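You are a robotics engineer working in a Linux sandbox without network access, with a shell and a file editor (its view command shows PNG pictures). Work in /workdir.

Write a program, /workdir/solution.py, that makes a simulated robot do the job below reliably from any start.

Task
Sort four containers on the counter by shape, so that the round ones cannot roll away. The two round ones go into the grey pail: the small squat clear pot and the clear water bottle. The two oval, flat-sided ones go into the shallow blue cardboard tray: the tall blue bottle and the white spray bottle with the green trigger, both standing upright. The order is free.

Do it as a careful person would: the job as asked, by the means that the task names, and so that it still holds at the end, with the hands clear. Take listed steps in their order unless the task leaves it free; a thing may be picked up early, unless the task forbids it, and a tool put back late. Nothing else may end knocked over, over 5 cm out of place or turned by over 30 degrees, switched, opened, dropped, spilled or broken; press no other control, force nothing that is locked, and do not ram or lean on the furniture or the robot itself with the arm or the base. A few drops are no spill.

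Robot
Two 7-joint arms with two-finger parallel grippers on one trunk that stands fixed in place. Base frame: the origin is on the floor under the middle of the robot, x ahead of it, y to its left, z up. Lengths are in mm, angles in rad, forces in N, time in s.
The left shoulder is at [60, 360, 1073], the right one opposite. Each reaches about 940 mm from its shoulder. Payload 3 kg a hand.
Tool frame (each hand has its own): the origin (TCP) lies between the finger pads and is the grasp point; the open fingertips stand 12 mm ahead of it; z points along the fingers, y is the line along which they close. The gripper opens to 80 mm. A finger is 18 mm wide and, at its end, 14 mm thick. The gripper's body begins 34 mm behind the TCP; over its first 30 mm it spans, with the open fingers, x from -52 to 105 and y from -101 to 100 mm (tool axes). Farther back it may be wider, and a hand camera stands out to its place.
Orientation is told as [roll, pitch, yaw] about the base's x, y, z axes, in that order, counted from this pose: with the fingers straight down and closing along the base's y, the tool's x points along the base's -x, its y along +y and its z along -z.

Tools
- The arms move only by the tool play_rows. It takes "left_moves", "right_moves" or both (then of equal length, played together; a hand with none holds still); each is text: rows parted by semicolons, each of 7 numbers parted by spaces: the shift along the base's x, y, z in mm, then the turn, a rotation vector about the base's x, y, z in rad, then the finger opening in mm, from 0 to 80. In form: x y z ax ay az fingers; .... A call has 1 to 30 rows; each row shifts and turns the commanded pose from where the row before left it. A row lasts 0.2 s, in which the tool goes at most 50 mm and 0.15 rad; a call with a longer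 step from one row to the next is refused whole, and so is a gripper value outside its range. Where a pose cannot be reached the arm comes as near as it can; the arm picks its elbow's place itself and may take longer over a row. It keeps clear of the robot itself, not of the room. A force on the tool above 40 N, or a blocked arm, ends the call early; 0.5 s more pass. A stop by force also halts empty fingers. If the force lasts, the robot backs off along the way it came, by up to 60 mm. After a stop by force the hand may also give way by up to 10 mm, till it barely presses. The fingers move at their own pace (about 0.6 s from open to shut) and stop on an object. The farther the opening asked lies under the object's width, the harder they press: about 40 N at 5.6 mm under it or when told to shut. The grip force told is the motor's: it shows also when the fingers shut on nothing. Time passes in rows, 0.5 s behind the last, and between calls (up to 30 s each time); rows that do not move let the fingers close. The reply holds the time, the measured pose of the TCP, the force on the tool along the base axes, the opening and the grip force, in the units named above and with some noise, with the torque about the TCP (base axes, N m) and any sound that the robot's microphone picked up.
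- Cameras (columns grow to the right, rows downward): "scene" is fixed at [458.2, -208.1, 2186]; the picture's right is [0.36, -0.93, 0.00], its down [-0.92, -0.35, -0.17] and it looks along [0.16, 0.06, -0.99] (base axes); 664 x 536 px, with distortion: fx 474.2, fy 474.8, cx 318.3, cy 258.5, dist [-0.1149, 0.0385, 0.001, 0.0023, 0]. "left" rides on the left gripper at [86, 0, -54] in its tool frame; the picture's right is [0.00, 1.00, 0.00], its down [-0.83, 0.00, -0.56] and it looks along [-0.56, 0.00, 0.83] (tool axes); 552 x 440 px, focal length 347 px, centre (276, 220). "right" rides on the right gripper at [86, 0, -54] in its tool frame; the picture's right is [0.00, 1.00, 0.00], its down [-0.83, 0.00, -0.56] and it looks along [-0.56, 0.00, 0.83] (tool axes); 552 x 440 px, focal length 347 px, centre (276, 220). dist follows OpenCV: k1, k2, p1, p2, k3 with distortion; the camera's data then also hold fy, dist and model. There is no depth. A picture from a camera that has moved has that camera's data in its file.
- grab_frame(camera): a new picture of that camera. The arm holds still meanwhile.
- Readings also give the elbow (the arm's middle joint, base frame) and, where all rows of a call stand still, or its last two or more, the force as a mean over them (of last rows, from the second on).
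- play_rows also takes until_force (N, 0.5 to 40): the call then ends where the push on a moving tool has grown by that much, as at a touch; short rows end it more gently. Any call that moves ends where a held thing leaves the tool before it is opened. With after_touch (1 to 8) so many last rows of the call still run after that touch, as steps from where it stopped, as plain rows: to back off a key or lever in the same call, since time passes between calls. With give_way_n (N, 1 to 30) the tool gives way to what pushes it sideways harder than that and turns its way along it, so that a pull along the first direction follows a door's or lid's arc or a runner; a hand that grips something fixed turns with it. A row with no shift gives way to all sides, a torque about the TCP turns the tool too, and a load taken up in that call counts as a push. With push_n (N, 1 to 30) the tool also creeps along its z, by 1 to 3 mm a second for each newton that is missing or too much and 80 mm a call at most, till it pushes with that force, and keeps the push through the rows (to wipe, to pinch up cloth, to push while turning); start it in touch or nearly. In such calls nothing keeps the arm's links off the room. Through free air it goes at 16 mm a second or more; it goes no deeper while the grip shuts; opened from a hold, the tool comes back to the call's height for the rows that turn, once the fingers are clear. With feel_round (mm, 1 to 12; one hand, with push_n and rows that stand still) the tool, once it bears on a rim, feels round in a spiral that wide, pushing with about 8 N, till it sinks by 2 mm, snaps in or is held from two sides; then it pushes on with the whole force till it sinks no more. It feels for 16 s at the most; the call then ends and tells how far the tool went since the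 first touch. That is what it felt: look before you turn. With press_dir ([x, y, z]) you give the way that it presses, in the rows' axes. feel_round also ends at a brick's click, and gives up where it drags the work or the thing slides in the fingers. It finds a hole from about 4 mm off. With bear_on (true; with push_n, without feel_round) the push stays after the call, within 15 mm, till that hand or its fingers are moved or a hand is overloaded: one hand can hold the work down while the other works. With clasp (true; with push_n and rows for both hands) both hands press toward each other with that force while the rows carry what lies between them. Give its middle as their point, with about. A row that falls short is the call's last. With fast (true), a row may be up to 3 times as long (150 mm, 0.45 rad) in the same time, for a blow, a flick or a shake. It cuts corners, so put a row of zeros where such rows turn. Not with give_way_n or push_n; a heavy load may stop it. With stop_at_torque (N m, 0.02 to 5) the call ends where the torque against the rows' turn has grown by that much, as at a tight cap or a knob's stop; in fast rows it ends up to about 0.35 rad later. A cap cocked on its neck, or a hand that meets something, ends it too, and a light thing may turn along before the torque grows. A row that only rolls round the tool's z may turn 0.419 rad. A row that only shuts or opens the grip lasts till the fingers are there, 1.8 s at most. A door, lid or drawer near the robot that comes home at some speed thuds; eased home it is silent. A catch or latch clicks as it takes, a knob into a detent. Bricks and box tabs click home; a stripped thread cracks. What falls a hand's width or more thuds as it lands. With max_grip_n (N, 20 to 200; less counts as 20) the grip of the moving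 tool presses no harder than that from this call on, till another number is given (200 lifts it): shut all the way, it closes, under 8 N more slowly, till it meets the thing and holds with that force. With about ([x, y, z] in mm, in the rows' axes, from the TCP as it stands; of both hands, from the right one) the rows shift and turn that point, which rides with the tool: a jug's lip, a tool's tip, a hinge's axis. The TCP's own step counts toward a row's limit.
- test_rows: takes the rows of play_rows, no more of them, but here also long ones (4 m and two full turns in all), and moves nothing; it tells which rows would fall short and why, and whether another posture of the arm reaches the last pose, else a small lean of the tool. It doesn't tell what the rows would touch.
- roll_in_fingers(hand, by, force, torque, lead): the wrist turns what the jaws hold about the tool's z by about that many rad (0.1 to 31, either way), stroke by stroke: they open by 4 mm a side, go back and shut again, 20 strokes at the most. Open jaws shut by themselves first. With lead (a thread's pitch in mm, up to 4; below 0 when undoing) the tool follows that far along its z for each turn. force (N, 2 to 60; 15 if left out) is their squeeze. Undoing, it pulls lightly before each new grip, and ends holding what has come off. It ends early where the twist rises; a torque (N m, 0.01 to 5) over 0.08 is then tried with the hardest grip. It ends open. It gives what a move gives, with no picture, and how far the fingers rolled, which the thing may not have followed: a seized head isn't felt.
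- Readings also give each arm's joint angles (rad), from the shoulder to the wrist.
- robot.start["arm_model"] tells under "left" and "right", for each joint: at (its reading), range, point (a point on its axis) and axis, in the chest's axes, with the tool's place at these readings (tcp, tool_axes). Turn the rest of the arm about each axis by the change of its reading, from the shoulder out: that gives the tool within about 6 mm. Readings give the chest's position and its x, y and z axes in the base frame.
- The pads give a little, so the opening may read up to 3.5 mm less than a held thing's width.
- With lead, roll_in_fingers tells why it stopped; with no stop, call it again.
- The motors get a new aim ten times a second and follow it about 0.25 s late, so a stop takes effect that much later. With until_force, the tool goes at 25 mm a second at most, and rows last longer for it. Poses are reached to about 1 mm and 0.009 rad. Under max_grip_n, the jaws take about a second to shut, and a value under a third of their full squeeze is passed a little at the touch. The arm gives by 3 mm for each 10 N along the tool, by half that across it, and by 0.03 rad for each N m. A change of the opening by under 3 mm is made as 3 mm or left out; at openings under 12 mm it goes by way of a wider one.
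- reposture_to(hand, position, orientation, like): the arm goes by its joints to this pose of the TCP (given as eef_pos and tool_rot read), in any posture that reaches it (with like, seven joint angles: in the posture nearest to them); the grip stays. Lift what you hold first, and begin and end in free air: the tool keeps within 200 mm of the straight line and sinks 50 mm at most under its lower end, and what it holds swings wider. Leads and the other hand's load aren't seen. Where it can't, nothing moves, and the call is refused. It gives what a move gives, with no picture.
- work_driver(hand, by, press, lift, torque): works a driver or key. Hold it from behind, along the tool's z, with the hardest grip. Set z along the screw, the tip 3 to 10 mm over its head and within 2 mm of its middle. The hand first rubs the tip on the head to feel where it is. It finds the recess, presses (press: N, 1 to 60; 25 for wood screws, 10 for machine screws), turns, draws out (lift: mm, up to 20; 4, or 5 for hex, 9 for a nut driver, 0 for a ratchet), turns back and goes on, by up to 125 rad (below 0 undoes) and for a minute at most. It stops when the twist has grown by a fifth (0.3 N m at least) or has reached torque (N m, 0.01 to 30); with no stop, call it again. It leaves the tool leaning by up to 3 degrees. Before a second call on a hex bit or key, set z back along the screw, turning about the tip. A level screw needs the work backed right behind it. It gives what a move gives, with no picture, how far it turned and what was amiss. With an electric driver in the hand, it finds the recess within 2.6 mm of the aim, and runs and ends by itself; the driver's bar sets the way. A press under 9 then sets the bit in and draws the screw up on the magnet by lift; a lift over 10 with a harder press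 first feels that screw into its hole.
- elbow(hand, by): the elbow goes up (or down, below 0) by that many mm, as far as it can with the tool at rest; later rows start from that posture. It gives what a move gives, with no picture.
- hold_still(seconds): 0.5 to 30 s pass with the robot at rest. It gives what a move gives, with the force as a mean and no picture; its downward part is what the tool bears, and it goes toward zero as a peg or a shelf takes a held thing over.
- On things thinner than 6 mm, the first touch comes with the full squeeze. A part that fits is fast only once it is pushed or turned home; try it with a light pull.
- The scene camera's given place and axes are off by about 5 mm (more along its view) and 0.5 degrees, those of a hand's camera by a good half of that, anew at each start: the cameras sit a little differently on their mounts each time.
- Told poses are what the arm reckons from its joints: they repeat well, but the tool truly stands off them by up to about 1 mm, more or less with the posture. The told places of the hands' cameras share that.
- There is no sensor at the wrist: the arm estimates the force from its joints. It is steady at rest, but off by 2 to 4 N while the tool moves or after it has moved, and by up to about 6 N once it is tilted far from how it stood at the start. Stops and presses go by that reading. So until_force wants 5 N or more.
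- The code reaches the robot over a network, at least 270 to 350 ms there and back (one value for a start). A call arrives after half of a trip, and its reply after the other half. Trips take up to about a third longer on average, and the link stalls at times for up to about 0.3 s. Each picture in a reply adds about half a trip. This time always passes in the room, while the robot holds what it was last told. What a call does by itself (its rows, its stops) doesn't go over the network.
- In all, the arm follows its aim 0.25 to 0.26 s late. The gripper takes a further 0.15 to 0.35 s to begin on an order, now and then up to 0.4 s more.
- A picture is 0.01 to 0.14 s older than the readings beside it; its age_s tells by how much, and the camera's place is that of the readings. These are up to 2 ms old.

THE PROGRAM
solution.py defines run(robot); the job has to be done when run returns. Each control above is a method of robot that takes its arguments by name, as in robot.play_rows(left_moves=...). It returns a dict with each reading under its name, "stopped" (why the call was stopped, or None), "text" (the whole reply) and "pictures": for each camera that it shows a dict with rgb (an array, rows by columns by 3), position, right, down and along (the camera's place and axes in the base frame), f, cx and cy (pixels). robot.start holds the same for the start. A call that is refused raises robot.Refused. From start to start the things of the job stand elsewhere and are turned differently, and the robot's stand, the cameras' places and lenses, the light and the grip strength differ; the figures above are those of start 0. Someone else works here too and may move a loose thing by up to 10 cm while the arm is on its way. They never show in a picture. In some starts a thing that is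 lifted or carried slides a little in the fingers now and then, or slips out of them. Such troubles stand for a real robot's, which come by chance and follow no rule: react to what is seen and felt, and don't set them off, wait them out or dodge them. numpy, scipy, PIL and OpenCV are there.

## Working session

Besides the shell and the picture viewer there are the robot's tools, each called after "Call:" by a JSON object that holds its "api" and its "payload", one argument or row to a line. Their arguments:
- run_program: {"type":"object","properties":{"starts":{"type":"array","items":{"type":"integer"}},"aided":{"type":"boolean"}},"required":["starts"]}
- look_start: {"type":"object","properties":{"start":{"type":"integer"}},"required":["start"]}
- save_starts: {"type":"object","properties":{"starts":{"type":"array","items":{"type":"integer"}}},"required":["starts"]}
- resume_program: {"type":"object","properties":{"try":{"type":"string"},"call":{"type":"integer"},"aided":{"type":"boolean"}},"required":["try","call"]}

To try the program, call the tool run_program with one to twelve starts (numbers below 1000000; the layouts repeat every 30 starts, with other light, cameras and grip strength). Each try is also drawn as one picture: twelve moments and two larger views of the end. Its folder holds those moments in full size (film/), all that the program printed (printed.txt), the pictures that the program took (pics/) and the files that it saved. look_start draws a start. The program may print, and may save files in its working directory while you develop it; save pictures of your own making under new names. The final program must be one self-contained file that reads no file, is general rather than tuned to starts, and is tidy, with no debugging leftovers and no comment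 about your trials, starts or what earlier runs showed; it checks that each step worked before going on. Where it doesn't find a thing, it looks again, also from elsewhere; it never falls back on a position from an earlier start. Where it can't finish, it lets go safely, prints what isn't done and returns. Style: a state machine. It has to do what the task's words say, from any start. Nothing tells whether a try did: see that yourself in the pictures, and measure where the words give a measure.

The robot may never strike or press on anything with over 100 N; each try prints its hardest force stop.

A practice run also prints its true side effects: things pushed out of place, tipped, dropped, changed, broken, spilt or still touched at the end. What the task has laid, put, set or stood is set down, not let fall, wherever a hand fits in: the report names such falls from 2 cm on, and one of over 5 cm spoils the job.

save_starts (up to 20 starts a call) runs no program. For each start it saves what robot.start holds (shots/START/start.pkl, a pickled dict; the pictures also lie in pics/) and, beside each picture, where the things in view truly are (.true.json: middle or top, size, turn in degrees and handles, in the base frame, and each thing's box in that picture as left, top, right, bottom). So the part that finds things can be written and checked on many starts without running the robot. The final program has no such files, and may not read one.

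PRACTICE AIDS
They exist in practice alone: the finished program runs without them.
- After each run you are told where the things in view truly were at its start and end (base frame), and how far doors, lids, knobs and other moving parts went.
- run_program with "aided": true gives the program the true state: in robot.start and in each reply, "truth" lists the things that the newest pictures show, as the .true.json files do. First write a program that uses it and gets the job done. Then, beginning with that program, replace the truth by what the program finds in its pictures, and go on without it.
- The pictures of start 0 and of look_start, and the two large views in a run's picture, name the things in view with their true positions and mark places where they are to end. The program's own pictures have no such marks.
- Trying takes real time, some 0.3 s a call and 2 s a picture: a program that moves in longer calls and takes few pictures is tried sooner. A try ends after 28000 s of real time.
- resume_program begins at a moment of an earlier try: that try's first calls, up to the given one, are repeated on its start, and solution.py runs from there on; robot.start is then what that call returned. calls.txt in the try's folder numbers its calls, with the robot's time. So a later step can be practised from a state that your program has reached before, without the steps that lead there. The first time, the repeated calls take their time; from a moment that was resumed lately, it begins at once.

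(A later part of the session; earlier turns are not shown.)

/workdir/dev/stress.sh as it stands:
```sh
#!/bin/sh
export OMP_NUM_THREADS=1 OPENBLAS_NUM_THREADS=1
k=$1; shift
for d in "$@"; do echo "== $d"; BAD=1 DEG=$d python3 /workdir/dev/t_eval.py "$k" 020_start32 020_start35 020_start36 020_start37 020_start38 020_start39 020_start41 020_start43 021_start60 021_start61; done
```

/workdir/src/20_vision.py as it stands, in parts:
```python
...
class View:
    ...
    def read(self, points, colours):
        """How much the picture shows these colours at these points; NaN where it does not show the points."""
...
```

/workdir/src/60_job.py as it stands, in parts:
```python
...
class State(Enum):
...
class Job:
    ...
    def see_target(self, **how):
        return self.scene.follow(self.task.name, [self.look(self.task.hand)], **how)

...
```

```bash
cd /workdir && cat src/25_scene.py src/30_arm.py
```

```text
# ---------------------------------------------------------------- the scene

@dataclass(frozen=True)
class Search:
    """How a thing is searched for: how coarsely, in which turns, and what score proves it."""
    grain: float
    yaws: tuple
    proof: float


SEARCHES = {TRAY: Search(20, tuple(np.arange(16) * np.pi / 16), 300), PAIL: Search(14, (0.0,), 200),
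            BLUE: Search(11, tuple(np.arange(3) * np.pi / 3), 400),
            SPRAY: Search(7, tuple(np.arange(8) * np.pi / 4), 300),
            WATER: Search(6, (0.0,), 110), POT: Search(7, (0.0,), 180),
            POT_IN_PAIL: Search(7, tuple(np.arange(12) * np.pi / 6), 50)}
TILE = 120.0
TILES = combinations((480, 720, 960), np.arange(-620, 341, 2 * TILE), (COUNTER,))
ON_EDGE = turn('y', np.radians(79))


def proposals(template, views, feet):
    """The scores of a thing's rough outline at a square grid of feet, and the thing there, for the peaks."""
    grain, scores = SEARCHES[template.name].grain, np.zeros(len(feet))
    for view in views:
        outline = Outline(template, view, 2.0 * grain)
        edges = outline.edges(feet - template.foot, grain)
        scores += np.nan_to_num(np.maximum(edges, -0.2) - 0.25) @ outline.weights
    peaks = ndimage.maximum_filter(scores.reshape(round(len(feet) ** 0.5), -1), 5).ravel() == scores
    return [(scores[index], replace(template, foot=feet[index])) for index in np.flatnonzero(peaks & (scores > 0))]


def best_fit(found, views, others, count):
    """Refine the best few proposals and keep the best fit among them."""
    fits = []
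    for _, thing in sorted(found, key=lambda proposal: -proposal[0])[:count]:
        reach = 1.5 * SEARCHES[thing.name].grain + 3
        fits.append(refine(thing, views, others, (reach, reach, 0, 2 * reach * thing.directed)))
    return max(fits, key=lambda fit: fit.score * (fit.match > 0.45), default=Fit(None, 0, 0, 0))


class Scene:
    """What is known about the things on the counter."""

    def __init__(self):
        self.things = {}

    def others(self, name):
        return [thing for other, thing in self.things.items() if other != name]

    def is_in(self, thing, container):
        return container in self.things and is_inside(thing, self.things[container])

    def is_sorted(self, name):
        thing = self.things.get(name)
        return (thing is not None and self.is_in(thing, CONTAINER[name])
                and (thing.upright or CONTAINER[name] == PAIL))

    def ground(self, name, feet):
        """These feet at the height of the counter or of the tray's floor."""
        heights = np.full(len(feet), COUNTER)
        if name in CONTAINER and TRAY in self.things:
            heights += TRAY_FLOOR * (np.abs(self.things[TRAY].to_own(feet)[:, :2]) < TRAY_SIZE[:2] / 2).all(axis=1)
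        return np.c_[feet[:, :2], heights]

    def resting(self, thing):
        """A thing once it has been let go."""
        if self.is_in(thing, PAIL):
            return thing if thing.name == WATER else replace(thing, foot=np.r_[thing.foot[:2], COUNTER + PAIL_FLOOR])
        return replace(thing, foot=self.ground(thing.name, thing.foot[None])[0])

    def place(self, thing):
        """Note where a thing is; the pot goes along with the pail."""
        if thing.name == PAIL and self.is_sorted(POT):
            pot = self.things[POT]
            self.things[POT] = replace(pot, foot=pot.foot + thing.foot - self.things[PAIL].foot)
        self.things[thing.name] = thing

    def search(self, name, views, tiles):
        """The best fit of a standing thing within these tiles."""
        steps = np.linspace(-TILE, TILE, 1 + 2 * int(TILE / SEARCHES[name].grain / 1.5))
        grid = combinations(steps, steps, (0,))
        found = [proposal for tile in self.ground(name, tiles) for yaw in SEARCHES[name].yaws
                 for proposal in proposals(Thing(name, tile, yaw), views, self.ground(name, tile + grid))]
        return best_fit(found, views, self.others(name), 4 if len(tiles) == 1 else 10)

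    def follow(self, name, views, reach=12.0, rise=0.0, slack=0.0):
        """Look for a known thing at its place and round it; tells whether it was seen.

        A change of less than the slack is left out, since views from afar do not measure it.
        """
        known, search = self.things[name], SEARCHES[name]
        here = refine(known, views, self.others(name), (reach, reach, rise, reach * known.directed))
        if here.match < 0.8 or here.shown < 150 or name == TRAY:
            near = self.search(name, views, known.foot[None])
            if near.match > 0.6 and near.score > max(search.proof / 2, 1.25 * here.score):
                here = near
        if here.match < 0.45 or here.shown < 60:
            return False
        if np.abs(here.thing.to_base(known.shape.coarse) - known.to_base(known.shape.coarse)).max() > slack:
            self.place(here.thing)
        return True

    def take_stock(self, views):
        """Confirm every thing or find it anew. Returns the names of those that were not seen."""
        missing = set()
        for name in THINGS:
            if name in self.things and (name == POT and self.is_sorted(POT) or self.follow(name, views, slack=12.0)):
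                continue
            fit = self.search(name, views, TILES)
            if fit.match > 0.45 and fit.score > SEARCHES[name].proof:
                self.place(fit.thing)
            else:
                missing.add(name)
        return missing

    def find_pot_in_pail(self, view):
        """Look for the pot on the pail's floor, flat or on edge; tells whether it was seen."""
        search, steps = SEARCHES[POT_IN_PAIL], np.arange(-48, 49, 8)
        feet = self.things[PAIL].foot + combinations(steps, steps, (PAIL_FLOOR,))
        flat = Thing(POT_IN_PAIL, feet.mean(axis=0))
        found = proposals(flat, [view], feet)
        for yaw in search.yaws:
            found += proposals(Thing(POT_IN_PAIL, flat.foot + 27 * UP, yaw, ON_EDGE), [view], feet + 27 * UP)
        fit = best_fit(found, [view], self.others(POT), 10)
        seen = fit.match > 0.6 and fit.score > search.proof and self.is_in(fit.thing, PAIL)
        if seen:
            self.place(replace(fit.thing, name=POT))
        return seen


def measure_slide(view, expected):
    """How far below its expected place a held thing hangs; zero if it shows about as well at that place."""
    held = refine(expected, [view], (), (4, 4, 4, 0))
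    slid = refine(replace(expected, foot=expected.foot - 15 * UP), [view], (), (4, 4, 36, 0))
    return expected.foot[2] - slid.thing.foot[2] if slid.match > held.match + 0.12 else 0.0


# ---------------------------------------------------------------- arms

def hand_spheres(opening):
    """Spheres (x, y, z, radius) in the tool frame that cover the hand and its camera."""
    spheres = [(x, y, -45, 11) for x in (-11, 11) for y in np.linspace(-90, 90, 13)]
    spheres += [(0, y, -62, 25) for y in np.linspace(-78, 78, 5)]
    spheres += [(0, y, -85, 31) for y in np.linspace(-72, 72, 5)]
    spheres += [(-42, 0, -66, 24), (89, 0, -68, 23), (55, 0, -88, 10),
                (0, 0, -135, 48), (0, 0, -180, 48), (0, 0, -225, 50)]
    for side in (-1, 1):
        spheres += [(0, side * (opening / 2 + out), z, radius)
                    for out, z, radius in ((8, 2, 9), (12, -14, 11), (17, -27, 12))]
        spheres.append((0, side * 65, -135, 33))
    return np.array(spheres, float)


# (back along the forearm, inward along the wrist's axis, radius)
FOREARM_SPHERES = np.array([(0, -5, 53), (0, 40, 53), (0, 80, 53), (85, 85, 42), (165, 65, 48),
                            (240, 0, 60), (310, 0, 60), (384, 0, 65)], float)


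class Arm:
    """Kinematics of one arm, for many postures at once."""

    def __init__(self, side, start):
        model = start['arm_model'][side]
        chest, frame = np.array(start['chest position']), np.array(start['chest axes'])
        self.side, self.sign = side, 1 if side == 'left' else -1
        self.zero = np.array(model['at'])
        self.low, self.high = np.array(model['range']).T
        self.points = np.array(model['point']) @ frame + chest
        self.axes = unit(np.array(model['axis']) @ frame)
        self.tcp = np.array(model['tcp']) @ frame + chest
        self.tool = (np.array(model['tool_axes']) @ frame).T
        self.cross = np.cross(np.eye(3), self.axes[:, None])
        self.shoulder = self.points[0]
        self.home = np.array([430.0, self.sign * 400.0, 1380.0, -0.7 if side == 'left' else 0.2, 0.15])

    def forward(self, joints):
        """The TCP, the tool's axes, and each joint's point and axis."""
        rotation, shift = np.broadcast_to(np.eye(3), (len(joints), 3, 3)), 0.0
        points, axes = [], []
        for point, axis, cross, angle in zip(self.points, self.axes, self.cross, (joints - self.zero).T):
            points.append(rotation @ point + shift)
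            axes.append(rotation @ axis)
            angle = angle[:, None, None]
            rotation = rotation @ (np.eye(3) + np.sin(angle) * cross + (1 - np.cos(angle)) * (cross @ cross))
            shift = points[-1] - rotation @ point
        return rotation @ self.tcp + shift, rotation @ self.tool, np.stack(points, 1), np.stack(axes, 1)

    def follow(self, joints, paths):
        """Follow paths (path, step, pose) with the least joint motion.

        Returns the joints at every step and each path's room to the limits of reach, in rad.
        """
        joints = np.broadcast_to(joints, (len(paths), 7))
        lever, course, worst = 200.0, [], 0.0
        for poses in np.swapaxes(paths, 0, 1):
            aim = tool_axes(poses)
            for _ in range(3):
                tcp, tool, points, axes = self.forward(joints)
                twist = np.cross(tool, aim, axis=1).sum(axis=2) / 2
                error = np.c_[poses[:, :3] - tcp, lever * twist]
                jacobian = np.concatenate([np.cross(axes, tcp[:, None] - points), lever * axes], axis=2)
                normal = np.swapaxes(jacobian, 1, 2) @ jacobian + 25.0 * np.eye(6)
                step = (jacobian @ np.linalg.solve(normal, error[..., None]))[..., 0]
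                joints = joints + np.clip(step, -0.4, 0.4)
            worst = np.maximum(worst, np.linalg.norm(error, axis=1))
            course.append(joints)
        course = np.stack(course, 1)
        low = np.maximum(self.low, [-9, -9, -9, 0.47, -9, -0.3, -9])
        high = np.minimum(self.high, [9, 9, 9, 2.9, 9, 2.9, 9])
        room = np.minimum(course - low, high - course).min(axis=(1, 2))
        return course, np.where(worst < 2.0, room, -1.0)

    def spheres(self, joints, opening):
        """Middles (posture, sphere, xyz) and radii of spheres that cover hand and forearm."""
        tcp, tool, points, axes = self.forward(joints)
        hand = hand_spheres(opening)
        wrist, back, across = points[:, 5], axes[:, 4], -self.sign * axes[:, 5]
        back = back * np.sign(((points[:, 3] - wrist) * back).sum(axis=1, keepdims=True))
        forearm = wrist[:, None] + FOREARM_SPHERES[:, :2] @ np.stack([back, across], 1)
        middles = np.concatenate([hand[:, :3] @ np.swapaxes(tool, 1, 2) + tcp[:, None], forearm], axis=1)
        return middles, np.r_[hand[:, 3], FOREARM_SPHERES[:, 2]]

    def heading(self, point):
        """Direction from the shoulder to a point."""
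        return np.arctan2(point[..., 1] - self.shoulder[1], point[..., 0] - self.shoulder[0])

    def drawn_in(self, poses):
        """The poses, moved level toward the shoulder as far as it takes to reach them with ease."""
        poses = np.array(poses, float)
        fingers = tool_axes(poses)[..., 2]
        for _ in range(4):
            flange = poses[..., :3] - 207 * fingers - self.shoulder
            aside = unit(flange - fingers * (flange * fingers).sum(axis=-1, keepdims=True))
            excess = np.linalg.norm(flange - 88 * aside, axis=-1, keepdims=True) - 700
            poses[..., :2] -= np.maximum(excess, 0) * unit(flange[..., :2])
        return poses

    def backing_off(self, grasps):
        """The two poses by which the hand leaves a grasp: just clear of it, and hovering."""
        back = unit(UP * 0.6 - tool_axes(grasps)[..., 2])
        return shifted(grasps, 35 * back), self.drawn_in(shifted(grasps, 95 * back))

    def yaws(self, point, step):
        """The tool yaws that the last joint allows above a point."""
        return self.heading(point) - self.sign * np.arange(-1.95, 3.5, step)
```

```bash
cd /workdir && cat src/40_plan.py src/50_hand.py
```

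```text
# ---------------------------------------------------------------- planning

AMPLE_GAP, LEAST_GAP = 45.0, 5.0
AMPLE_JOINT_ROOM, LEAST_JOINT_ROOM = 0.45, 0.06
PITCHES = np.radians([0, 8, -8, 16, -16, 25, -25, 35, -35, 45, -45, 55, -55, 65, -65])
LIFT, CARRY_HEIGHT, OVER_RIM = 15.0, 40.0, 30.0
POT_OFFSET, BOTTLE_OFFSET = 29.0, 36.0
CLEARING = 'clearing'


@dataclass(frozen=True)
class Grip:
    """How a thing is gripped: at which heights, how wide it is there, how hard, and how far to let go."""
    heights: tuple
    width: float
    force: float
    release: float = OPEN


GRIPS = {POT: Grip((17, 22), 64, 20, 73), WATER: Grip((203, 209), 31.5, 40),
         BLUE: Grip((241, 250), 49, 60), SPRAY: Grip((245, 251, 258), 24, 60)}


def sampled(waypoints, step=30.0, turn_step=0.2):
    """Evenly spaced poses along straight legs; waypoints is (path, waypoint, pose)."""
    legs = []
    for begin, end in itertools.pairwise(np.swapaxes(waypoints, 0, 1)):
        change = end - begin
        steps = max(np.linalg.norm(change[:, :3], axis=1).max() / step,
                    np.linalg.norm(change[:, 3:], axis=1).max() / turn_step)
        legs.append(np.linspace(begin, end, int(steps) + 2, axis=1)[:, 1:])
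    return np.concatenate(legs, axis=1)


def chained(*poses):
    """Waypoints (path, waypoint, pose) from single poses and arrays of poses."""
    return np.stack(np.broadcast_arrays(*map(np.atleast_2d, poses)), axis=1)


class Obstacles:
    def __init__(self, things):
        surfaces = [thing.to_base(thing.shape.surface) for thing in things]
        self.tree = cKDTree(np.vstack(surfaces + [np.zeros((1, 3))]))

    def gap(self, middles, radii):
        """Each path's least gap to the things, for spheres given as (path, step, sphere, xyz)."""
        radii = np.broadcast_to(radii, middles.shape[2])
        gaps = np.full(len(middles), AMPLE_GAP)
        for radius in np.unique(radii):
            distance = self.tree.query(middles[:, :, radii == radius],
                                       distance_upper_bound=radius + AMPLE_GAP)[0]
            gaps = np.minimum(gaps, distance.min(axis=(1, 2)) - radius)
        return gaps


def gap_cost(gap, least=LEAST_GAP):
    return np.where(gap < least, np.inf, 150 * (1 - gap / AMPLE_GAP) ** 2)


@dataclass(frozen=True)
class Hold:
    """A thing as it was when the tool at this pose gripped it."""
    thing: Thing
    pose: np.ndarray

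    def in_tool(self, points):
        return (self.thing.to_base(points) - self.pose[:3]) @ tool_axes(self.pose)

    def at(self, pose):
        """The thing when the tool is at another pose."""
        axes = tool_axes(pose) @ tool_axes(self.pose).T @ self.thing.axes
        yaw = self.thing.yaw + pose[3] - self.pose[3]
        return Thing(self.thing.name, carried(self.in_tool([(0, 0, 0)]), pose)[0], yaw, turn('z', -yaw) @ axes)

    def poses_for(self, feet, yaws):
        """The tool poses with these yaws that bring the thing's foot to these places."""
        poses = np.c_[np.zeros((len(yaws), 3)), yaws, np.full(len(yaws), self.pose[4])]
        return shifted(poses, feet - carried(self.in_tool([(0, 0, 0)]), poses)[:, 0])


@dataclass(frozen=True)
class Option:
    """A checked move: its waypoints, what it costs and the posture in which it ends."""
    cost: float
    waypoints: np.ndarray
    joints: np.ndarray

    @property
    def end(self):
        return self.waypoints[-1]

    def shifted(self, by):
        return replace(self, waypoints=shifted(self.waypoints, by))


@dataclass(frozen=True)
class Pick:
    cost: float
    route: Option
    approach: Option


def by_cost(options):
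    return sorted(options, key=lambda option: option.cost)


class Planner:
    """Plans one arm's moves among the things that stand on the counter."""

    def __init__(self, arm, things, clearings=None):
        self.arm, self.things, self.clearings = arm, things, clearings
        self.known_obstacles = {}

    def obstacles(self, without=None, only=None):
        names = tuple(name for name in self.things if name != without and only in (None, name))
        if names not in self.known_obstacles:
            self.known_obstacles[names] = Obstacles([self.things[name] for name in names])
        return self.known_obstacles[names]

    def assess(self, joints, waypoints, costs, target=None, opening=OPEN, step=30.0):
        """The feasible ones among paths, as options. The hand may pass close to the target."""
        course, room = self.arm.follow(joints, sampled(waypoints, step))
        keep = np.flatnonzero((room > LEAST_JOINT_ROOM) & np.isfinite(costs))
        if not len(keep):
            return []
        middles, radii = self.arm.spheres(course[keep].reshape(-1, 7), opening)
        middles = middles.reshape(len(keep), -1, len(radii), 3)
        costs = costs[keep] + 120 * (1 - np.minimum(room[keep] / AMPLE_JOINT_ROOM, 1)) ** 2
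        costs += gap_cost(self.obstacles(without=target).gap(middles, radii))
        costs[(middles[..., 2] - 1.3 * radii).min(axis=(1, 2)) < COUNTER + 1] = np.inf
        if target in self.things:
            gap = self.obstacles(only=target).gap(middles, radii)
            costs += np.where(gap < 2.5, np.inf, 10 * np.maximum(6 - gap, 0))
        return by_cost(Option(cost, waypoints[index], course[index, -1])
                       for index, cost in zip(keep, costs) if np.isfinite(cost))

    def assess_afar(self, joints, pose, waypoints, costs, **how):
        """As assess, for short paths that begin away from the present pose."""
        course, _ = self.arm.follow(joints, sampled(chained(pose, waypoints[:, 0]), 80.0, 0.4))
        options = self.assess(course[:, -1], np.hstack([waypoints[:, :1], waypoints]), costs, **how)
        return [replace(option, waypoints=option.waypoints[1:]) for option in options]

    def route(self, joints, begin, end, hold=None):
        """The cheapest free path between two poses, or None. A load stays low and over the counter."""
        if hold is None:
            heights = np.array([0, 1130, 1200, 1270, 1340])
            places = np.array([end[:2], (begin[:2] + end[:2]) / 2])
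        else:
            heights = COUNTER + begin[2] - hold.at(begin).foot[2] + CARRY_HEIGHT + np.array([0, 55, 150, 260])
            feet = np.array([thing.foot[:2] for thing in self.things.values()] + [begin[:2], end[:2]])
            low = np.maximum(feet.min(axis=0), np.minimum(begin[:2], end[:2]) - (300, 100))
            high = np.minimum(feet.max(axis=0), np.maximum(begin[:2], end[:2]) + (100, 100))
            places = np.vstack([end[:2], combinations(*map(np.arange, low, high + 1, (40, 50)))])
        choice = combinations(range(len(places)), heights, (0, 1))
        places, heights, via_risen = places[choice[:, 0].astype(int)], choice[:, 1], choice[:, 2]
        before, after = (np.linalg.norm(places - pose[:2], axis=1) + 1 for pose in (begin, end))
        via = begin + (end - begin) * (before / (before + after))[:, None]
        via[:, :2], via[:, 2] = places, np.maximum(heights, min(begin[2], end[2]))
        first = shifted(np.broadcast_to(begin, via.shape), np.outer(np.maximum(via[:, 2] - begin[2], 0), UP))
        second = shifted(via, np.outer(via_risen * np.maximum(end[2] - via[:, 2], 0), UP))
        waypoints = chained(begin, *map(self.arm.drawn_in, (first, via, second)), end)
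        lengths = np.linalg.norm(np.diff(waypoints[..., :3], axis=1), axis=2)
        costs = 0.25 * lengths.sum(axis=1)
        if hold is not None:
            middle_heights = (waypoints[:, 1:, 2] + waypoints[:, :-1, 2]) / 2 - heights.min()
            costs += 0.15 * (lengths * np.clip(middle_heights / 50, 0, 2)).sum(axis=1)

        best = []
        target, opening = (None, OPEN) if hold is None else (hold.thing.name, 50.0)
        order = np.argsort(costs)
        for batch in np.array_split(order, len(order) // 40 + 1):
            if best and best[0].cost < costs[batch[0]] + 15:
                break
            if hold is not None:
                load = carried(hold.in_tool(hold.thing.shape.coarse), sampled(waypoints[batch]))
                costs[batch] += gap_cost(self.obstacles(without=target).gap(load, 5.0))
                batch = batch[costs[batch] < (best[0].cost if best else np.inf)]
            if len(batch):
                best = by_cost(best + self.without(target).assess(joints, waypoints[batch], costs[batch],
                                                                  opening=opening))
        return best[0] if best else None

    def without(self, name):
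        others = {key: thing for key, thing in self.things.items() if key != name}
        planner = Planner(self.arm, others, self.clearings)
        planner.known_obstacles = self.known_obstacles
        return planner

    def grasps(self, thing):
        """Poses that take a thing by its top, and their costs."""
        yaws, along = self.arm.yaws(thing.foot, np.radians(15)), (0,)
        if thing.name == SPRAY:
            skews = combinations(np.pi * np.arange(-2, 3), np.radians([0, 12, -12, 24, -24, 35, -35]))
            options = wrapped(thing.yaw) + skews.sum(axis=1)
            yaws, along = options[np.abs(options - yaws.mean()) < np.ptp(yaws) / 2], (0, 12, 24)
        x, z, yaw, pitch = combinations(along, GRIPS[thing.name].heights, yaws, PITCHES).T
        skew = wrapped(yaw - thing.yaw, np.pi) * (thing.name == SPRAY)
        aside = yaw - self.arm.heading(thing.foot)
        costs = (2.5 * x + 2 * (z - z.min()) + 90 * np.abs(skew) + 6 * np.abs(aside)
                 + 25 * np.abs(pitch) * (1 + np.abs(np.sin(aside)))
                 + 200 * np.maximum(-np.sin(pitch) * np.cos(aside), 0))
        return np.c_[thing.to_base(np.c_[x, 0 * x, z]), yaw, pitch], costs

    def approaches(self, joints, pose, name):
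        """Options from a hover pose in to a grasp of the thing."""
        grasps, costs = self.grasps(self.things[name])
        waypoints = chained(*self.arm.backing_off(grasps)[::-1], grasps)
        return self.assess_afar(joints, pose, waypoints, costs, target=name, step=15.0)

    def tray_spots(self, name):
        """Places along the tray's middle: first the far end, then well apart from what stands there."""
        tray = self.things[TRAY]
        spots = tray.to_base(combinations(np.arange(-120, 121, 20), (0,), (TRAY_FLOOR,)))
        for other, thing in self.things.items():
            if other != name and other in CONTAINER and is_inside(thing, tray):
                apart = np.linalg.norm(spots - thing.foot, axis=1)
                return spots, np.where(apart < 130, np.inf, np.maximum(190 - apart, 0))
        farness = np.linalg.norm(spots - self.arm.shoulder, axis=1)
        return spots, 0.6 * np.abs(farness - farness.max() + 25)

    def pail_spots(self):
        """Places for the water bottle: along the wall across from the pot, or else on top of the pot."""
        pail, pot = self.things[PAIL], self.things.get(POT)
        floor = pail.foot + PAIL_FLOOR * UP
        if pot is None or not is_inside(pot, pail):
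            return floor[None], np.zeros(1)
        spots = floor + ring(0, BOTTLE_OFFSET, count=36)
        outline = pot.to_base(pot.shape.surface)[:, :2]
        overlap = 32 - np.linalg.norm(spots[:, None, :2] - outline, axis=2).min(axis=1)
        if pot.upright and overlap.min() > 5:
            return pot.to_base([(0, 0, pot.shape.height)]), np.zeros(1)
        return spots[[overlap.argmin()]], np.zeros(1)

    def placements(self, hold, goal):
        """Feet, tool yaws and costs for letting the held thing go, and the height of the goal's rim."""
        name = hold.thing.name
        if goal == CLEARING:
            spots = self.clearings
            costs, rim = 0.3 * np.linalg.norm(spots[:, :2] - self.things[CONTAINER[name]].foot[:2], axis=1), 10
        elif goal == TRAY:
            (spots, costs), rim = self.tray_spots(name), TRAY_SIZE[2]
        elif name == WATER:
            (spots, costs), rim = self.pail_spots(), PAIL_HEIGHT
        else:
            # The hand does not fit into the pail: the pot goes as deep as the hand allows, to one side.
            yaws = self.arm.yaws(self.things[PAIL].foot, np.radians(15))
            yaw, offset, depth = combinations(yaws, (POT_OFFSET, -POT_OFFSET, 0), np.arange(51, -12, -3)).T
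            feet = np.c_[offset * np.cos(yaw), offset * np.sin(yaw), PAIL_HEIGHT - depth]
            return self.things[PAIL].foot + feet, yaw, 2 * (51 - depth) + 40 * (offset == 0), PAIL_HEIGHT
        index, yaw = combinations(range(len(spots)), self.arm.yaws(spots.mean(axis=0), np.radians(15))).T
        return spots[index.astype(int)], yaw, costs[index.astype(int)], rim

    def descents(self, joints, pose, hold, goal):
        """Options from above the goal down to where the held thing is let go."""
        name = hold.thing.name
        if goal == CLEARING and not len(self.clearings):
            return []
        feet, yaws, costs, rim = self.placements(hold, goal)
        places = hold.poses_for(feet, yaws)
        above = shifted(places, np.outer(COUNTER + rim + OVER_RIM - feet[:, 2], UP))
        return self.without(name).assess_afar(
            joints, pose, chained(above, places), costs + 15 * np.abs(yaws - pose[3]), step=15.0,
            target=PAIL if name == POT else None, opening=GRIPS[name].release)

    def delivery(self, joints, pose, hold, goal):
        """The route and the descent that bring a held thing to its goal, or None."""
        for descent in self.descents(joints, pose, hold, goal)[:4]:
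            route = self.route(joints, pose, descent.waypoints[0], hold)
            if route:
                return route, descent
        return None

    def pick(self, joints, pose, name, goal):
        """The cheapest way to fetch a thing such that it can be brought to its goal, or None."""
        candidates, pitches = [], set()
        for approach in self.approaches(joints, pose, name):
            grasp = approach.end
            if grasp[4] in pitches or (candidates and approach.cost > min(c[0] for c in candidates) + 20):
                continue
            pitches.add(grasp[4])
            hold = hold_after(self.things[name], grasp)
            descents = self.descents(approach.joints, grasp, hold, goal)
            if descents:
                candidates.append((approach.cost + descents[0].cost, approach, hold))
        for cost, approach, hold in sorted(candidates, key=lambda candidate: candidate[0]):
            route = self.route(joints, pose, approach.waypoints[0])
            if route and self.delivery(approach.joints, shifted(approach.end, LIFT * UP), hold, goal):
                return Pick(cost, route, approach)
        return None


def hold_after(thing, grasp):
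    """The hold once the jaws have shut, which turns the spray bottle's flat head into line."""
    if thing.name == SPRAY:
        skew = wrapped(grasp[3] - thing.yaw, np.pi)
        thing = replace(thing, yaw=thing.yaw + skew, foot=grasp[:3] + turn('z', skew) @ (thing.foot - grasp[:3]))
    return Hold(thing, grasp)


# ---------------------------------------------------------------- hands

FREE_STEP, LOADED_STEP, CLOSE_STEP, TOUCH_STEP = 40.0, 20.0, 10.0, 3.0
TOUCH_FORCE, BUMP_FORCE = 5.0, 8.0


class Hand:
    """One arm of the robot with its gripper and camera."""

    def __init__(self, robot, side):
        self.robot, self.side, self.arm, self.camera = robot, side, Arm(side, robot.start), Camera()
        self.readings, self.last_yaw, self.asked_opening = robot.start, 0.0, OPEN

    def reading(self, name):
        return np.array(self.readings[f'{self.side}_{name}'])

    @property
    def joints(self):
        return self.reading('joint angles')

    @property
    def opening(self):
        return float(self.reading('opening'))

    @property
    def axes(self):
        return Rotation.from_euler('xyz', self.reading('tool_rot')).as_matrix() @ FINGERS_DOWN

    @property
    def pose(self):
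        across, fingers = self.axes.T[1:]
        yaw = self.last_yaw + wrapped(np.arctan2(-across[0], across[1]) - self.last_yaw)
        ahead, _, up = turn('z', -yaw) @ fingers
        return np.array([*self.reading('eef_pos'), yaw, np.arctan2(ahead, -up)])

    def play(self, rows, **options):
        text = ';'.join(' '.join(f'{value:.4f}' for value in (*row, self.asked_opening)) for row in rows)
        self.readings = self.robot.play_rows(**{f'{self.side}_moves': text}, **options)

    def move(self, waypoints, step=FREE_STEP, **options):
        """Go through the waypoints in straight legs. Tells whether the hand got to the last one."""
        poses = sampled(chained(self.pose, *waypoints), step, min(step / 300, 0.11))[0]
        for part in np.array_split(poses, (len(poses) + 29) // 30):
            places = np.vstack([self.reading('eef_pos'), part[:, :3]])
            axes = np.concatenate([self.axes[None], tool_axes(part)])
            turns = Rotation.from_matrix(axes[1:] @ np.swapaxes(axes[:-1], 1, 2)).as_rotvec()
            self.play(np.c_[np.diff(places, axis=0), turns], **options)
            stopped = self.readings['stopped']
            self.last_yaw = part[len(part) // 2 if stopped else -1, 3]
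            if stopped:
                return False
        return self.is_at(poses[-1], 12.0)

    def is_at(self, pose, tolerance):
        return bool(np.linalg.norm((self.pose - pose) * (1, 1, 1, 100, 100)) < tolerance)

    def grip(self, opening, **options):
        self.asked_opening = opening
        self.play([np.zeros(6)], **options)

    def look(self, other):
        """A new view from this hand's camera, without what this hand and the other arm cover."""
        picture = self.robot.grab_frame(camera=self.side)['pictures'][self.side]
        own = hand_spheres(self.opening)
        middles, radii = other.arm.spheres(other.joints[None], other.opening)
        spheres = np.vstack([carried(own[:, :3], self.pose), middles[0]]), np.r_[own[:, 3] + 2, radii + 8]
        return self.camera.view(picture, self.pose[:3], self.axes, self.opening, spheres)

    def holds(self, name):
        return self.asked_opening == 0 and -7 < self.opening - GRIPS[name].width < 5
```

```bash
cd /workdir && cat src/60_job.py; cat dev/log.py; cat build.sh
```

```text
# ---------------------------------------------------------------- the job

TRIES, RETRIES = 5, 4
# Places to look from, for the left hand: the first ones are used at once, the others when a thing is missing.
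FIRST_VIEWPOINTS = np.array([(560, 110, 1390, 0.0, -0.05)])
OTHER_VIEWPOINTS = np.array([(680, 330, 1370, -1.3, 0.0), (700, 60, 1350, 0.0, -0.3),
                             (430, 150, 1380, -0.2, -0.3), (450, 400, 1380, 0.4, 0.0)])


class State(Enum):
    SURVEY = auto()
    CHOOSE = auto()
    APPROACH = auto()
    CLOSE_IN = auto()
    GRIP = auto()
    CARRY = auto()
    SET_DOWN = auto()
    PUT_BACK = auto()
    RELEASE = auto()
    VERIFY = auto()
    WITHDRAW = auto()
    FINISH = auto()


@dataclass
class Task:
    """One try at bringing a thing to its goal."""
    name: str
    goal: str
    hand: Hand
    pick: Pick
    hold: Hold = None
    origin: np.ndarray = None
    descent: Option = None
    retries: int = 0

    def may_retry(self):
        self.retries += 1
        return self.retries <= RETRIES


class Job:
    def __init__(self, robot):
        self.robot = robot
        self.hands = [Hand(robot, 'left'), Hand(robot, 'right')]
        self.scene = Scene()
        self.tries = Counter()
        self.clearings = []
        self.missing = set(THINGS)
        self.task = None

    def run(self):
        state = State.SURVEY
        try:
            while state is not State.FINISH:
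                state = getattr(self, state.name.lower())()
        except self.robot.Refused as refusal:
            print(f'Stopping, a move was refused: {refusal}')
            self.let_go_safely()
        self.report()

    # ------------------------------------------------------------ states

    def survey(self):
        """Find everything anew, looking from further places as long as something is missing."""
        if not all([self.go_home(hand) for hand in self.hands]):
            return State.FINISH
        views = [self.look(hand) for hand in self.hands]
        if not self.scene.things:
            views += self.look_from(FIRST_VIEWPOINTS)
        missing = self.scene.take_stock(views)
        for viewpoint in OTHER_VIEWPOINTS:
            if not missing:
                break
            views += self.look_from([viewpoint])
            missing = self.scene.take_stock(views)
        if POT in missing and PAIL not in missing:
            if self.look_into_pail():
                missing.remove(POT)
            for hand in self.hands:
                self.go_home(hand)
        self.missing = missing
        return State.CHOOSE

    def choose(self):
        """Take the easiest thing next. The pot goes in before the water bottle, which would bar its way."""
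        waiting = [name for name in self.waiting() if self.tries[name] < TRIES]
        ready = [name for name in waiting if name != WATER or POT not in waiting]
        self.task = (self.cheapest([name for name in ready if CONTAINER[name] == TRAY])
                     or self.cheapest([name for name in ready if CONTAINER[name] == PAIL])
                     or self.cheapest([name for name in waiting if not self.tries[name, CLEARING]], CLEARING)
                     or self.cheapest([name for name in waiting if name not in ready]))
        if self.task is None:
            return State.FINISH
        self.tries[self.task.name if self.task.goal != CLEARING else (self.task.name, CLEARING)] += 1
        return State.APPROACH

    def approach(self):
        """Hover over the thing and look at it closely; plan anew if it is not about where it was."""
        task, hand = self.task, self.task.hand
        before = self.scene.things[task.name]
        if not hand.move(task.pick.route.waypoints[1:]):
            return State.WITHDRAW
        if not self.see_target():
            return State.SURVEY
        now, top = self.scene.things[task.name], (0, 0, before.shape.height)
        shift = now.to_base(top) - before.to_base(top)
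        if np.linalg.norm(shift) > 10 or task.name == SPRAY and abs(wrapped(now.yaw - before.yaw)) > 0.2:
            return self.plan_again()
        task.pick = replace(task.pick, approach=task.pick.approach.shifted(shift))
        return State.CLOSE_IN

    def close_in(self):
        """Bring the open fingers round the thing in two steps, and see after each that it has not been moved."""
        task, hand = self.task, self.task.hand
        target, waypoints = self.scene.things[task.name], task.pick.approach.waypoints
        for step in (1, 2):
            arrived = hand.move([waypoints[step]], CLOSE_STEP, until_force=BUMP_FORCE)
            seen = self.see_target(reach=5.0, slack=18.0) or step == 2
            if not (arrived and seen and self.scene.things[task.name] is target):
                hand.move(waypoints[step - 1::-1], CLOSE_STEP)
                return self.plan_again() if self.see_target() else State.SURVEY
        if not hand.is_at(task.pick.approach.end, 2.5):
            hand.move([task.pick.approach.end], CLOSE_STEP, until_force=BUMP_FORCE)
        return State.GRIP

    def grip(self):
        """Shut the fingers, lift the thing a little and see that it hangs well."""
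        task, hand = self.task, self.task.hand
        hand.grip(0, max_grip_n=GRIPS[task.name].force)
        if not hand.holds(task.name):
            return State.WITHDRAW
        task.origin, task.hold = hand.pose, hold_after(self.scene.things[task.name], hand.pose)
        hand.move([shifted(task.origin, CARRY_HEIGHT * UP)], CLOSE_STEP)
        if not hand.holds(task.name):
            return State.WITHDRAW
        return State.PUT_BACK if self.check_hold() > 12 and self.tries[task.name] < TRIES - 1 else State.CARRY

    def carry(self):
        """Take the thing over its goal leg by leg, watching the hold and, in the end, the container."""
        task, hand = self.task, self.task.hand
        delivery = self.planner(hand).delivery(hand.joints, hand.pose, task.hold, task.goal)
        if delivery is None:
            return State.PUT_BACK
        route, task.descent = delivery
        for waypoint in route.waypoints[1:]:
            if hand.is_at(waypoint, 2.5):
                continue
            arrived = hand.move([waypoint], LOADED_STEP)
            if not hand.holds(task.name):
                return State.WITHDRAW
            if not arrived:
                return State.CARRY if task.may_retry() else State.PUT_BACK
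            if self.check_hold():
                return State.CARRY if task.may_retry() else State.PUT_BACK
        if task.goal != CLEARING and not self.follow_container():
            return State.CARRY if task.may_retry() else State.PUT_BACK
        return State.SET_DOWN

    def set_down(self):
        """Lower the thing by touch; it is let go only if it comes to rest at the height of its place."""
        task, hand = self.task, self.task.hand
        above, place = task.descent.waypoints
        if not hand.is_at(above, 2.5):
            hand.move([above], CLOSE_STEP)
        if task.name == POT and task.goal == PAIL:
            hand.move([place], CLOSE_STEP, until_force=BUMP_FORCE)
            height, allowed = hand.pose[2] - place[2], 12.0
        else:
            height, allowed = self.touch_down(place), 32.0 if task.goal == PAIL else 15.0
            if task.goal == PAIL and height > allowed:
                height = self.topple_pot(place)
                allowed = PAIL_HEIGHT / 2 if task.retries else allowed
        if not hand.holds(task.name):
            return State.WITHDRAW
        if -15 < height < allowed:
            return State.RELEASE
        hand.move([above], CLOSE_STEP)
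        if not task.may_retry():
            return State.PUT_BACK
        self.check_hold()
        if task.goal != CLEARING:
            self.follow_container()
        return State.CARRY

    def put_back(self):
        """Set the thing down where it was taken from."""
        task, hand = self.task, self.task.hand
        place = shifted(task.origin, (task.hold.thing.foot[2] - task.hold.at(task.origin).foot[2]) * UP)
        over = shifted(place, CARRY_HEIGHT * UP)
        if np.linalg.norm(hand.pose[:2] - over[:2]) > 10:
            route = self.planner(hand).route(hand.joints, hand.pose, over, task.hold)
            hand.move(route.waypoints[1:] if route else self.overhead(hand, over), LOADED_STEP)
        self.touch_down(place)
        task.goal = None
        return State.RELEASE

    def release(self):
        task, hand = self.task, self.task.hand
        thing = task.hold.at(hand.pose)
        self.scene.things[task.name] = self.scene.resting(Thing(task.name, thing.foot, thing.yaw))
        if task.goal is not None and not is_inside(task.hold.thing, self.scene.things[CONTAINER[task.name]]):
            self.clearings.append(np.r_[task.origin[:2], COUNTER])
        hand.grip(GRIPS[task.name].release)
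        hand.move(hand.arm.backing_off(hand.pose), CLOSE_STEP * 2)
        return State.VERIFY

    def verify(self):
        """See where the thing has come to rest."""
        task, hand = self.task, self.task.hand
        hand.grip(OPEN)
        if task.name == POT and task.goal == PAIL:
            self.look_into_pail()
        else:
            self.see_target(rise=20.0 * (task.goal == PAIL))
        return State.SURVEY

    def withdraw(self):
        """After a miss or a slip: open the empty hand and take it clear."""
        hand = self.task.hand
        hand.grip(OPEN)
        hand.move(hand.arm.backing_off(hand.pose), CLOSE_STEP * 2)
        return State.SURVEY

    # ------------------------------------------------------------ deciding

    def waiting(self):
        return [name for name, container in CONTAINER.items()
                if not self.missing & {name, container} and not self.scene.is_sorted(name)]

    def planner(self, hand):
        feet = [thing.foot for name, thing in self.scene.things.items() if name != getattr(self.task, 'name', None)]
        free = [spot for spot in self.clearings if np.linalg.norm(feet - spot, axis=1).min() > 130]
        return Planner(hand.arm, dict(self.scene.things), np.reshape(free, (-1, 3)))

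    def cheapest(self, names, goal=None):
        """The cheapest task among these things; the far hand is considered where the near one has it hard."""
        tasks = []
        for name in names:
            for hand in self.hands if CONTAINER[name] == PAIL else self.hands[::-1]:
                pick = self.planner(hand).pick(hand.joints, hand.pose, name, goal or CONTAINER[name])
                if pick:
                    tasks.append(Task(name, goal or CONTAINER[name], hand, pick))
                    if pick.cost < 100:
                        break
        return min(tasks, key=lambda task: task.pick.cost, default=None)

    def plan_again(self):
        task, hand = self.task, self.task.hand
        if task.name not in self.waiting() or not task.may_retry():
            return State.SURVEY
        task.pick = self.planner(hand).pick(hand.joints, hand.pose, task.name, task.goal)
        return State.APPROACH if task.pick else State.SURVEY

    # ------------------------------------------------------------ looking

    def look(self, hand):
        return hand.look(self.other(hand))

    def look_from(self, viewpoints):
        views = []
        for hand in self.hands:
            for viewpoint in viewpoints:
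                if hand.move([hand.arm.drawn_in(viewpoint * (1, hand.arm.sign, 1, hand.arm.sign, 1))]):
                    views.append(self.look(hand))
            hand.move([hand.arm.home])
        return views

    def look_into_pail(self):
        """Look for the pot from above the pail, with the nearer hand; tells whether it was seen."""
        pail = self.scene.things[PAIL]
        hand = min(self.hands, key=lambda hand: np.linalg.norm(pail.foot - hand.arm.shoulder))
        self.go_home(self.other(hand))
        for swing in (0, 0.6, -0.6, 1.2):
            yaw = hand.arm.heading(pail.foot) - hand.arm.sign * swing
            pose = np.r_[pail.foot + turn('z', yaw) @ (35, 0, PAIL_HEIGHT + 135), yaw, -0.15]
            if self.travel(hand, hand.arm.drawn_in(pose)) and self.scene.find_pot_in_pail(self.look(hand)):
                return True
        return False

    def see_target(self, **how):
        return self.scene.follow(self.task.name, [self.look(self.task.hand)], **how)

    def follow_container(self):
        """Look at the container with both hands and let the descent follow it. Tells whether the plan still holds."""
        task, other = self.task, self.other(self.task.hand)
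        before = self.scene.things[task.goal]
        post = other.arm.home.copy()
        post[1] = other.arm.sign * np.clip(other.arm.sign * before.foot[1] + 480, 150, 400)
        dx, dy = before.foot[:2] - post[:2]
        other.move([np.r_[post[:3], np.arctan2(dy, dx), 0.3]])
        views = [self.look(hand) for hand in self.hands]
        other.move([other.arm.home])
        self.scene.things[task.name] = task.hold.at(task.hand.pose)
        seen = self.scene.follow(task.goal, views, slack=15.0)
        shift = self.scene.things[task.goal].foot - before.foot
        task.descent = task.descent.shifted(shift)
        return seen and np.linalg.norm(shift) < 12

    def check_hold(self):
        """See how far a held bottle has slid down in the fingers since the last check."""
        task, hand = self.task, self.task.hand
        slide = 0.0 if task.name == POT else measure_slide(self.look(hand), task.hold.at(hand.pose))
        task.hold = Hold(replace(task.hold.thing, foot=task.hold.thing.foot - slide * UP), task.hold.pose)
        return slide

    # ------------------------------------------------------------ moving

    def other(self, hand):
        return self.hands[1 - self.hands.index(hand)]

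    def overhead(self, hand, pose):
        """Waypoints to a pose that pass above everything."""
        top = max(hand.pose[2], pose[2], 1340.0)
        return [hand.arm.drawn_in(shifted(end, (top - end[2]) * UP)) for end in (hand.pose, pose)] + [pose]

    def travel(self, hand, pose):
        route = self.planner(hand).route(hand.joints, hand.pose, pose)
        return route is not None and hand.move(route.waypoints[1:])

    def go_home(self, hand):
        if hand.is_at(hand.arm.home, 12.0):
            return True
        if self.scene.things and self.travel(hand, hand.arm.home):
            return True
        return hand.move(self.overhead(hand, hand.arm.home))

    def touch_down(self, place):
        """Lower the held thing till it bears on something. Tells how far above the place that is."""
        hand = self.task.hand
        for _ in range(3):
            start = hand.pose[2]
            if start < place[2] + 30 or hand.move([shifted(place, 25 * UP)], CLOSE_STEP, until_force=TOUCH_FORCE):
                hand.move([shifted(place, -20 * UP)], TOUCH_STEP, until_force=TOUCH_FORCE)
            if hand.pose[2] < place[2] + 6 or hand.pose[2] > start - 3 or not hand.holds(self.task.name):
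                break
        return hand.pose[2] - place[2]

    def topple_pot(self, place):
        """The bottle has come down on a pot that stands on edge: draw it over that edge and lower it again."""
        hand = self.task.hand
        inward = self.scene.things[PAIL].foot - self.task.hold.at(place).foot
        inward = unit(inward * (1, 1, 0) + (0.01, 0, 0))
        for angle in (0, 0.8, -0.8):
            start = hand.pose
            hand.move([shifted(start, 25 * turn('z', angle) @ inward), shifted(start, 5 * UP)], TOUCH_STEP * 2)
            height = self.touch_down(place)
            if height < 32 or not hand.holds(self.task.name):
                break
        return height

    def let_go_safely(self):
        for hand in self.hands:
            if hand.asked_opening == 0:
                hand.move([shifted(hand.pose, -300 * UP)], CLOSE_STEP, until_force=TOUCH_FORCE)
                hand.grip(OPEN)
            hand.move([hand.arm.drawn_in(shifted(hand.pose, 100 * UP))], CLOSE_STEP * 2)

    def report(self):
        undone = [name for name in CONTAINER if name in self.missing or not self.scene.is_sorted(name)]
        for name in undone:
            unseen = [thing for thing in (name, CONTAINER[name]) if thing in self.missing]
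            reason = f'the {unseen[0]} was not found' if unseen else 'it could not be brought there'
            print(f'Not done: the {name} is not in its place in the {CONTAINER[name]}; {reason}.')
        if not undone:
            print('Done: the pot and the water bottle are in the pail, the two oval bottles stand in the tray.')


def run(robot):
    Job(robot).run()

# ---- dev: logging
import pickle, time
NAMES={'spray bottle':SPRAY,'fabric softener':BLUE,'water bottle':WATER,'touch-up pot':POT,'paint pail':PAIL,'pail grey':PAIL,'painting set box':TRAY}
TRUE={}; RAW={}; LOG=open('log.txt','w'); EVENTS=[]
def log(*a): print(*a,file=LOG,flush=True)
def note(o):
    for t in o.get('truth',[]):
        n=NAMES.get(t['name'])
        if n is None or (n==TRAY and 'centre' in t): continue
        p=np.array(t.get('centre',t.get('top')),float); yaw=np.radians(t['yaw']); tilt=t.get('tilt',0)
        foot=np.array([p[0],p[1],t['foot_top_z'][0] if 'foot_top_z' in t else COUNTER])
        if n==SPRAY: yaw=wrapped(yaw+np.pi); foot[:2]-=3*np.array([np.cos(yaw),np.sin(yaw)])
        if n==TRAY: yaw=wrapped(yaw,np.pi)
        if n==PAIL: foot[2]=COUNTER
        if n==POT and tilt>45: foot[2]=p[2]
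        new=Thing(n,foot,yaw,turn('y',np.radians(tilt)) if tilt>12 else np.eye(3)); old=TRUE.get(n)
        if old is not None and (np.linalg.norm(old.foot-new.foot)>3 or old.upright!=new.upright): log('      truth',n,np.round(old.foot),'->',np.round(new.foot),'yaw',round(np.degrees(yaw)),'tilt',tilt)
        TRUE[n]=new; RAW[n]=t
class Spy:
    def __init__(s,r): s.r=r; s.start=r.start; s.Refused=r.Refused; note(r.start); s.n=0; s.calls=0; s.job=None; s.state=''; s.t=0
    def play_rows(s,**k):
        o=s.r.play_rows(**k); s.calls+=1; h='left' if 'left_moves' in k else 'right'; s.t=o['t']
        log('   %d t%.0f'%(s.calls,o['t']),h,o[h+'_eef_pos'],'F',o[h+'_force'],'o',o[h+'_opening'],o[h+'_finger_force'],(o['stopped'] or '')[:90],o.get('heard') or '')
        if o['stopped'] and 'as much as was asked' not in o['stopped']: EVENTS.append('t%.0f %s %s'%(o['t'],s.state,o['stopped'][25:70]))
        note(o); return o
    def grab_frame(s,camera):
        o=s.r.grab_frame(camera=camera); s.calls+=1; note(o); j=s.job; h=[x for x in j.hands if x.side==camera][0]; ot=j.other(h)
        pic=dict(o['pictures'][camera]); pic['rgb']=cv2.imencode('.png',pic['rgb'])[1]
        pack=lambda d:{n:(t.foot,t.yaw,t.rest) for n,t in d.items()}
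        pickle.dump(dict(pic=pic,side=camera,opening=h.opening,pose=h.pose,spheres=ot.arm.spheres(ot.joints[None],ot.opening),state=s.state,call=s.calls,
            name=getattr(j.task,'name',None),truth=pack(TRUE),raw=dict(RAW),belief=pack(j.scene.things)),open('look_%03d.pkl'%s.n,'wb')); log('   %d look'%s.calls,s.n,camera); s.n+=1
        return o
def errors(j):
    out=''
    for n,t in j.scene.things.items():
        if n in TRUE: out+=' %s %.0f'%(n[:2],np.linalg.norm((t.foot-TRUE[n].foot)[:2]))+('/%.0f'%np.degrees(wrapped(t.yaw-TRUE[n].yaw,2*np.pi if n==SPRAY else np.pi)) if n in (SPRAY,BLUE,TRAY) else '')
        else: out+=' %s %s%s'%(n[:2],np.round(t.foot),'' if t.upright else ' lying')
    return out
def run(robot):
    spy=Spy(robot); job=spy.job=Job(spy); trace=[]
    for st in State:
        def wrap(f,nm):
            def g():
                spy.state=nm; t=time.process_time(); log(nm,getattr(job.task,'name',''),getattr(job.task,'goal','')); r=f()
                log('  ->',r.name,'cpu %.1f'%(time.process_time()-t),errors(job))
                if nm=='choose' and job.task: trace.append(' | '+job.task.name[:2]+job.task.hand.side[0].upper()+'%.0f '%job.task.pick.cost); log('  grasp',np.round(job.task.pick.approach.end,2))
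                elif nm!='survey': trace.append({'approach':'a','close_in':'c','grip':'g','carry':'y','set_down':'d','put_back':'P','release':'r','verify':'v','withdraw':'W'}.get(nm,''))
                return r
            return g
        if st is not State.FINISH: setattr(job,st.name.lower(),wrap(getattr(job,st.name.lower()),st.name.lower()))
    job.run()
    print(''.join(trace),EVENTS)
    if POT in RAW and WATER in RAW and PAIL in TRUE: print({n[:2]:(np.round(np.array(RAW[n]['centre'])-TRUE[PAIL].foot).tolist(),RAW[n]['tilt']) for n in (POT,WATER)})
#!/bin/sh
# build.sh final|log|truth
cd /workdir
case $1 in
 truth) cat src/00_head.py src/10_shapes.py src/30_arm.py src/40_plan.py dev/truthscene.py src/50_hand.py src/60_job.py dev/log.py > solution.py;;
 log) cat src/*.py dev/log.py > solution.py;;
 final) cat src/*.py > solution.py;;
esac
python3 -c "import runpy,os;os.chdir('/tmp');runpy.run_path('/workdir/solution.py')"
```

```bash
cd /workdir && pkill -f stress.sh; pkill -f t_eval.py; python3 - <<'E'
import re
p='src/60_job.py'; s=open(p).read()
s=s.replace("""    descent: Option = None
    retries: int = 0
""","""    descent: Option = None
    seen: bool = False
    retries: int = 0
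""")
s=s.replace('''        """Hover over the thing and look at it closely; plan anew if it is not about where it was."""
''','''        """Hover over the thing and look at it closely; plan anew if it is not about where it was.

        If it does not show from close by, the surveys must have found it three times before the hand goes on.
        """
''')
s=s.replace("""        if not self.see_target():
            return State.SURVEY
        now, top""","""        task.seen = self.see_target()
        if not task.seen and self.tries[task.name] < 3:
            return State.SURVEY
        now, top""")
s=s.replace("seen = self.see_target(reach=5.0, slack=18.0) or step == 2\n","seen = self.see_target(reach=5.0, slack=18.0) or step == 2 or not task.seen\n")
open(p,'w').write(s)
E
export OMP_NUM_THREADS=1 OPENBLAS_NUM_THREADS=1; ./build.sh log; timeout 550 python3 dev/t_slide.py 016 017 019 020 021 2>&1 | tail -40
```

```text
bl 214 err pct [-2.3 -1.6 -0.7  0.3  5.3] match pct [0.71 0.73 0.91]
   est 27 true 22 match 1.00 unslid 0.80 016_start6:11 pitch 25
   est 28 true 30 match 0.93 unslid 0.49 020_start42:7 pitch -0
   est 34 true 35 match 0.89 unslid 0.60 021_start66:7 pitch 16
sp 237 err pct [-38.9  -1.7  -0.4   0.9   1.8] match pct [0.16 0.73 0.89]
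   est 18 true 23 match 0.92 unslid 0.37 017_start15:19 pitch 45
   est 33 true 40 match 0.41 unslid 0.15 019_start4:19 pitch 35
   est 0 true 39 match 0.16 unslid 0.16 019_start4:20 pitch 35
   est 28 true 30 match 0.89 unslid 0.10 021_start48:19 pitch 55
wa 225 err pct [-1.8 -1.3 -0.1  0.7  1.5] match pct [0.98 1.   1.  ]
```

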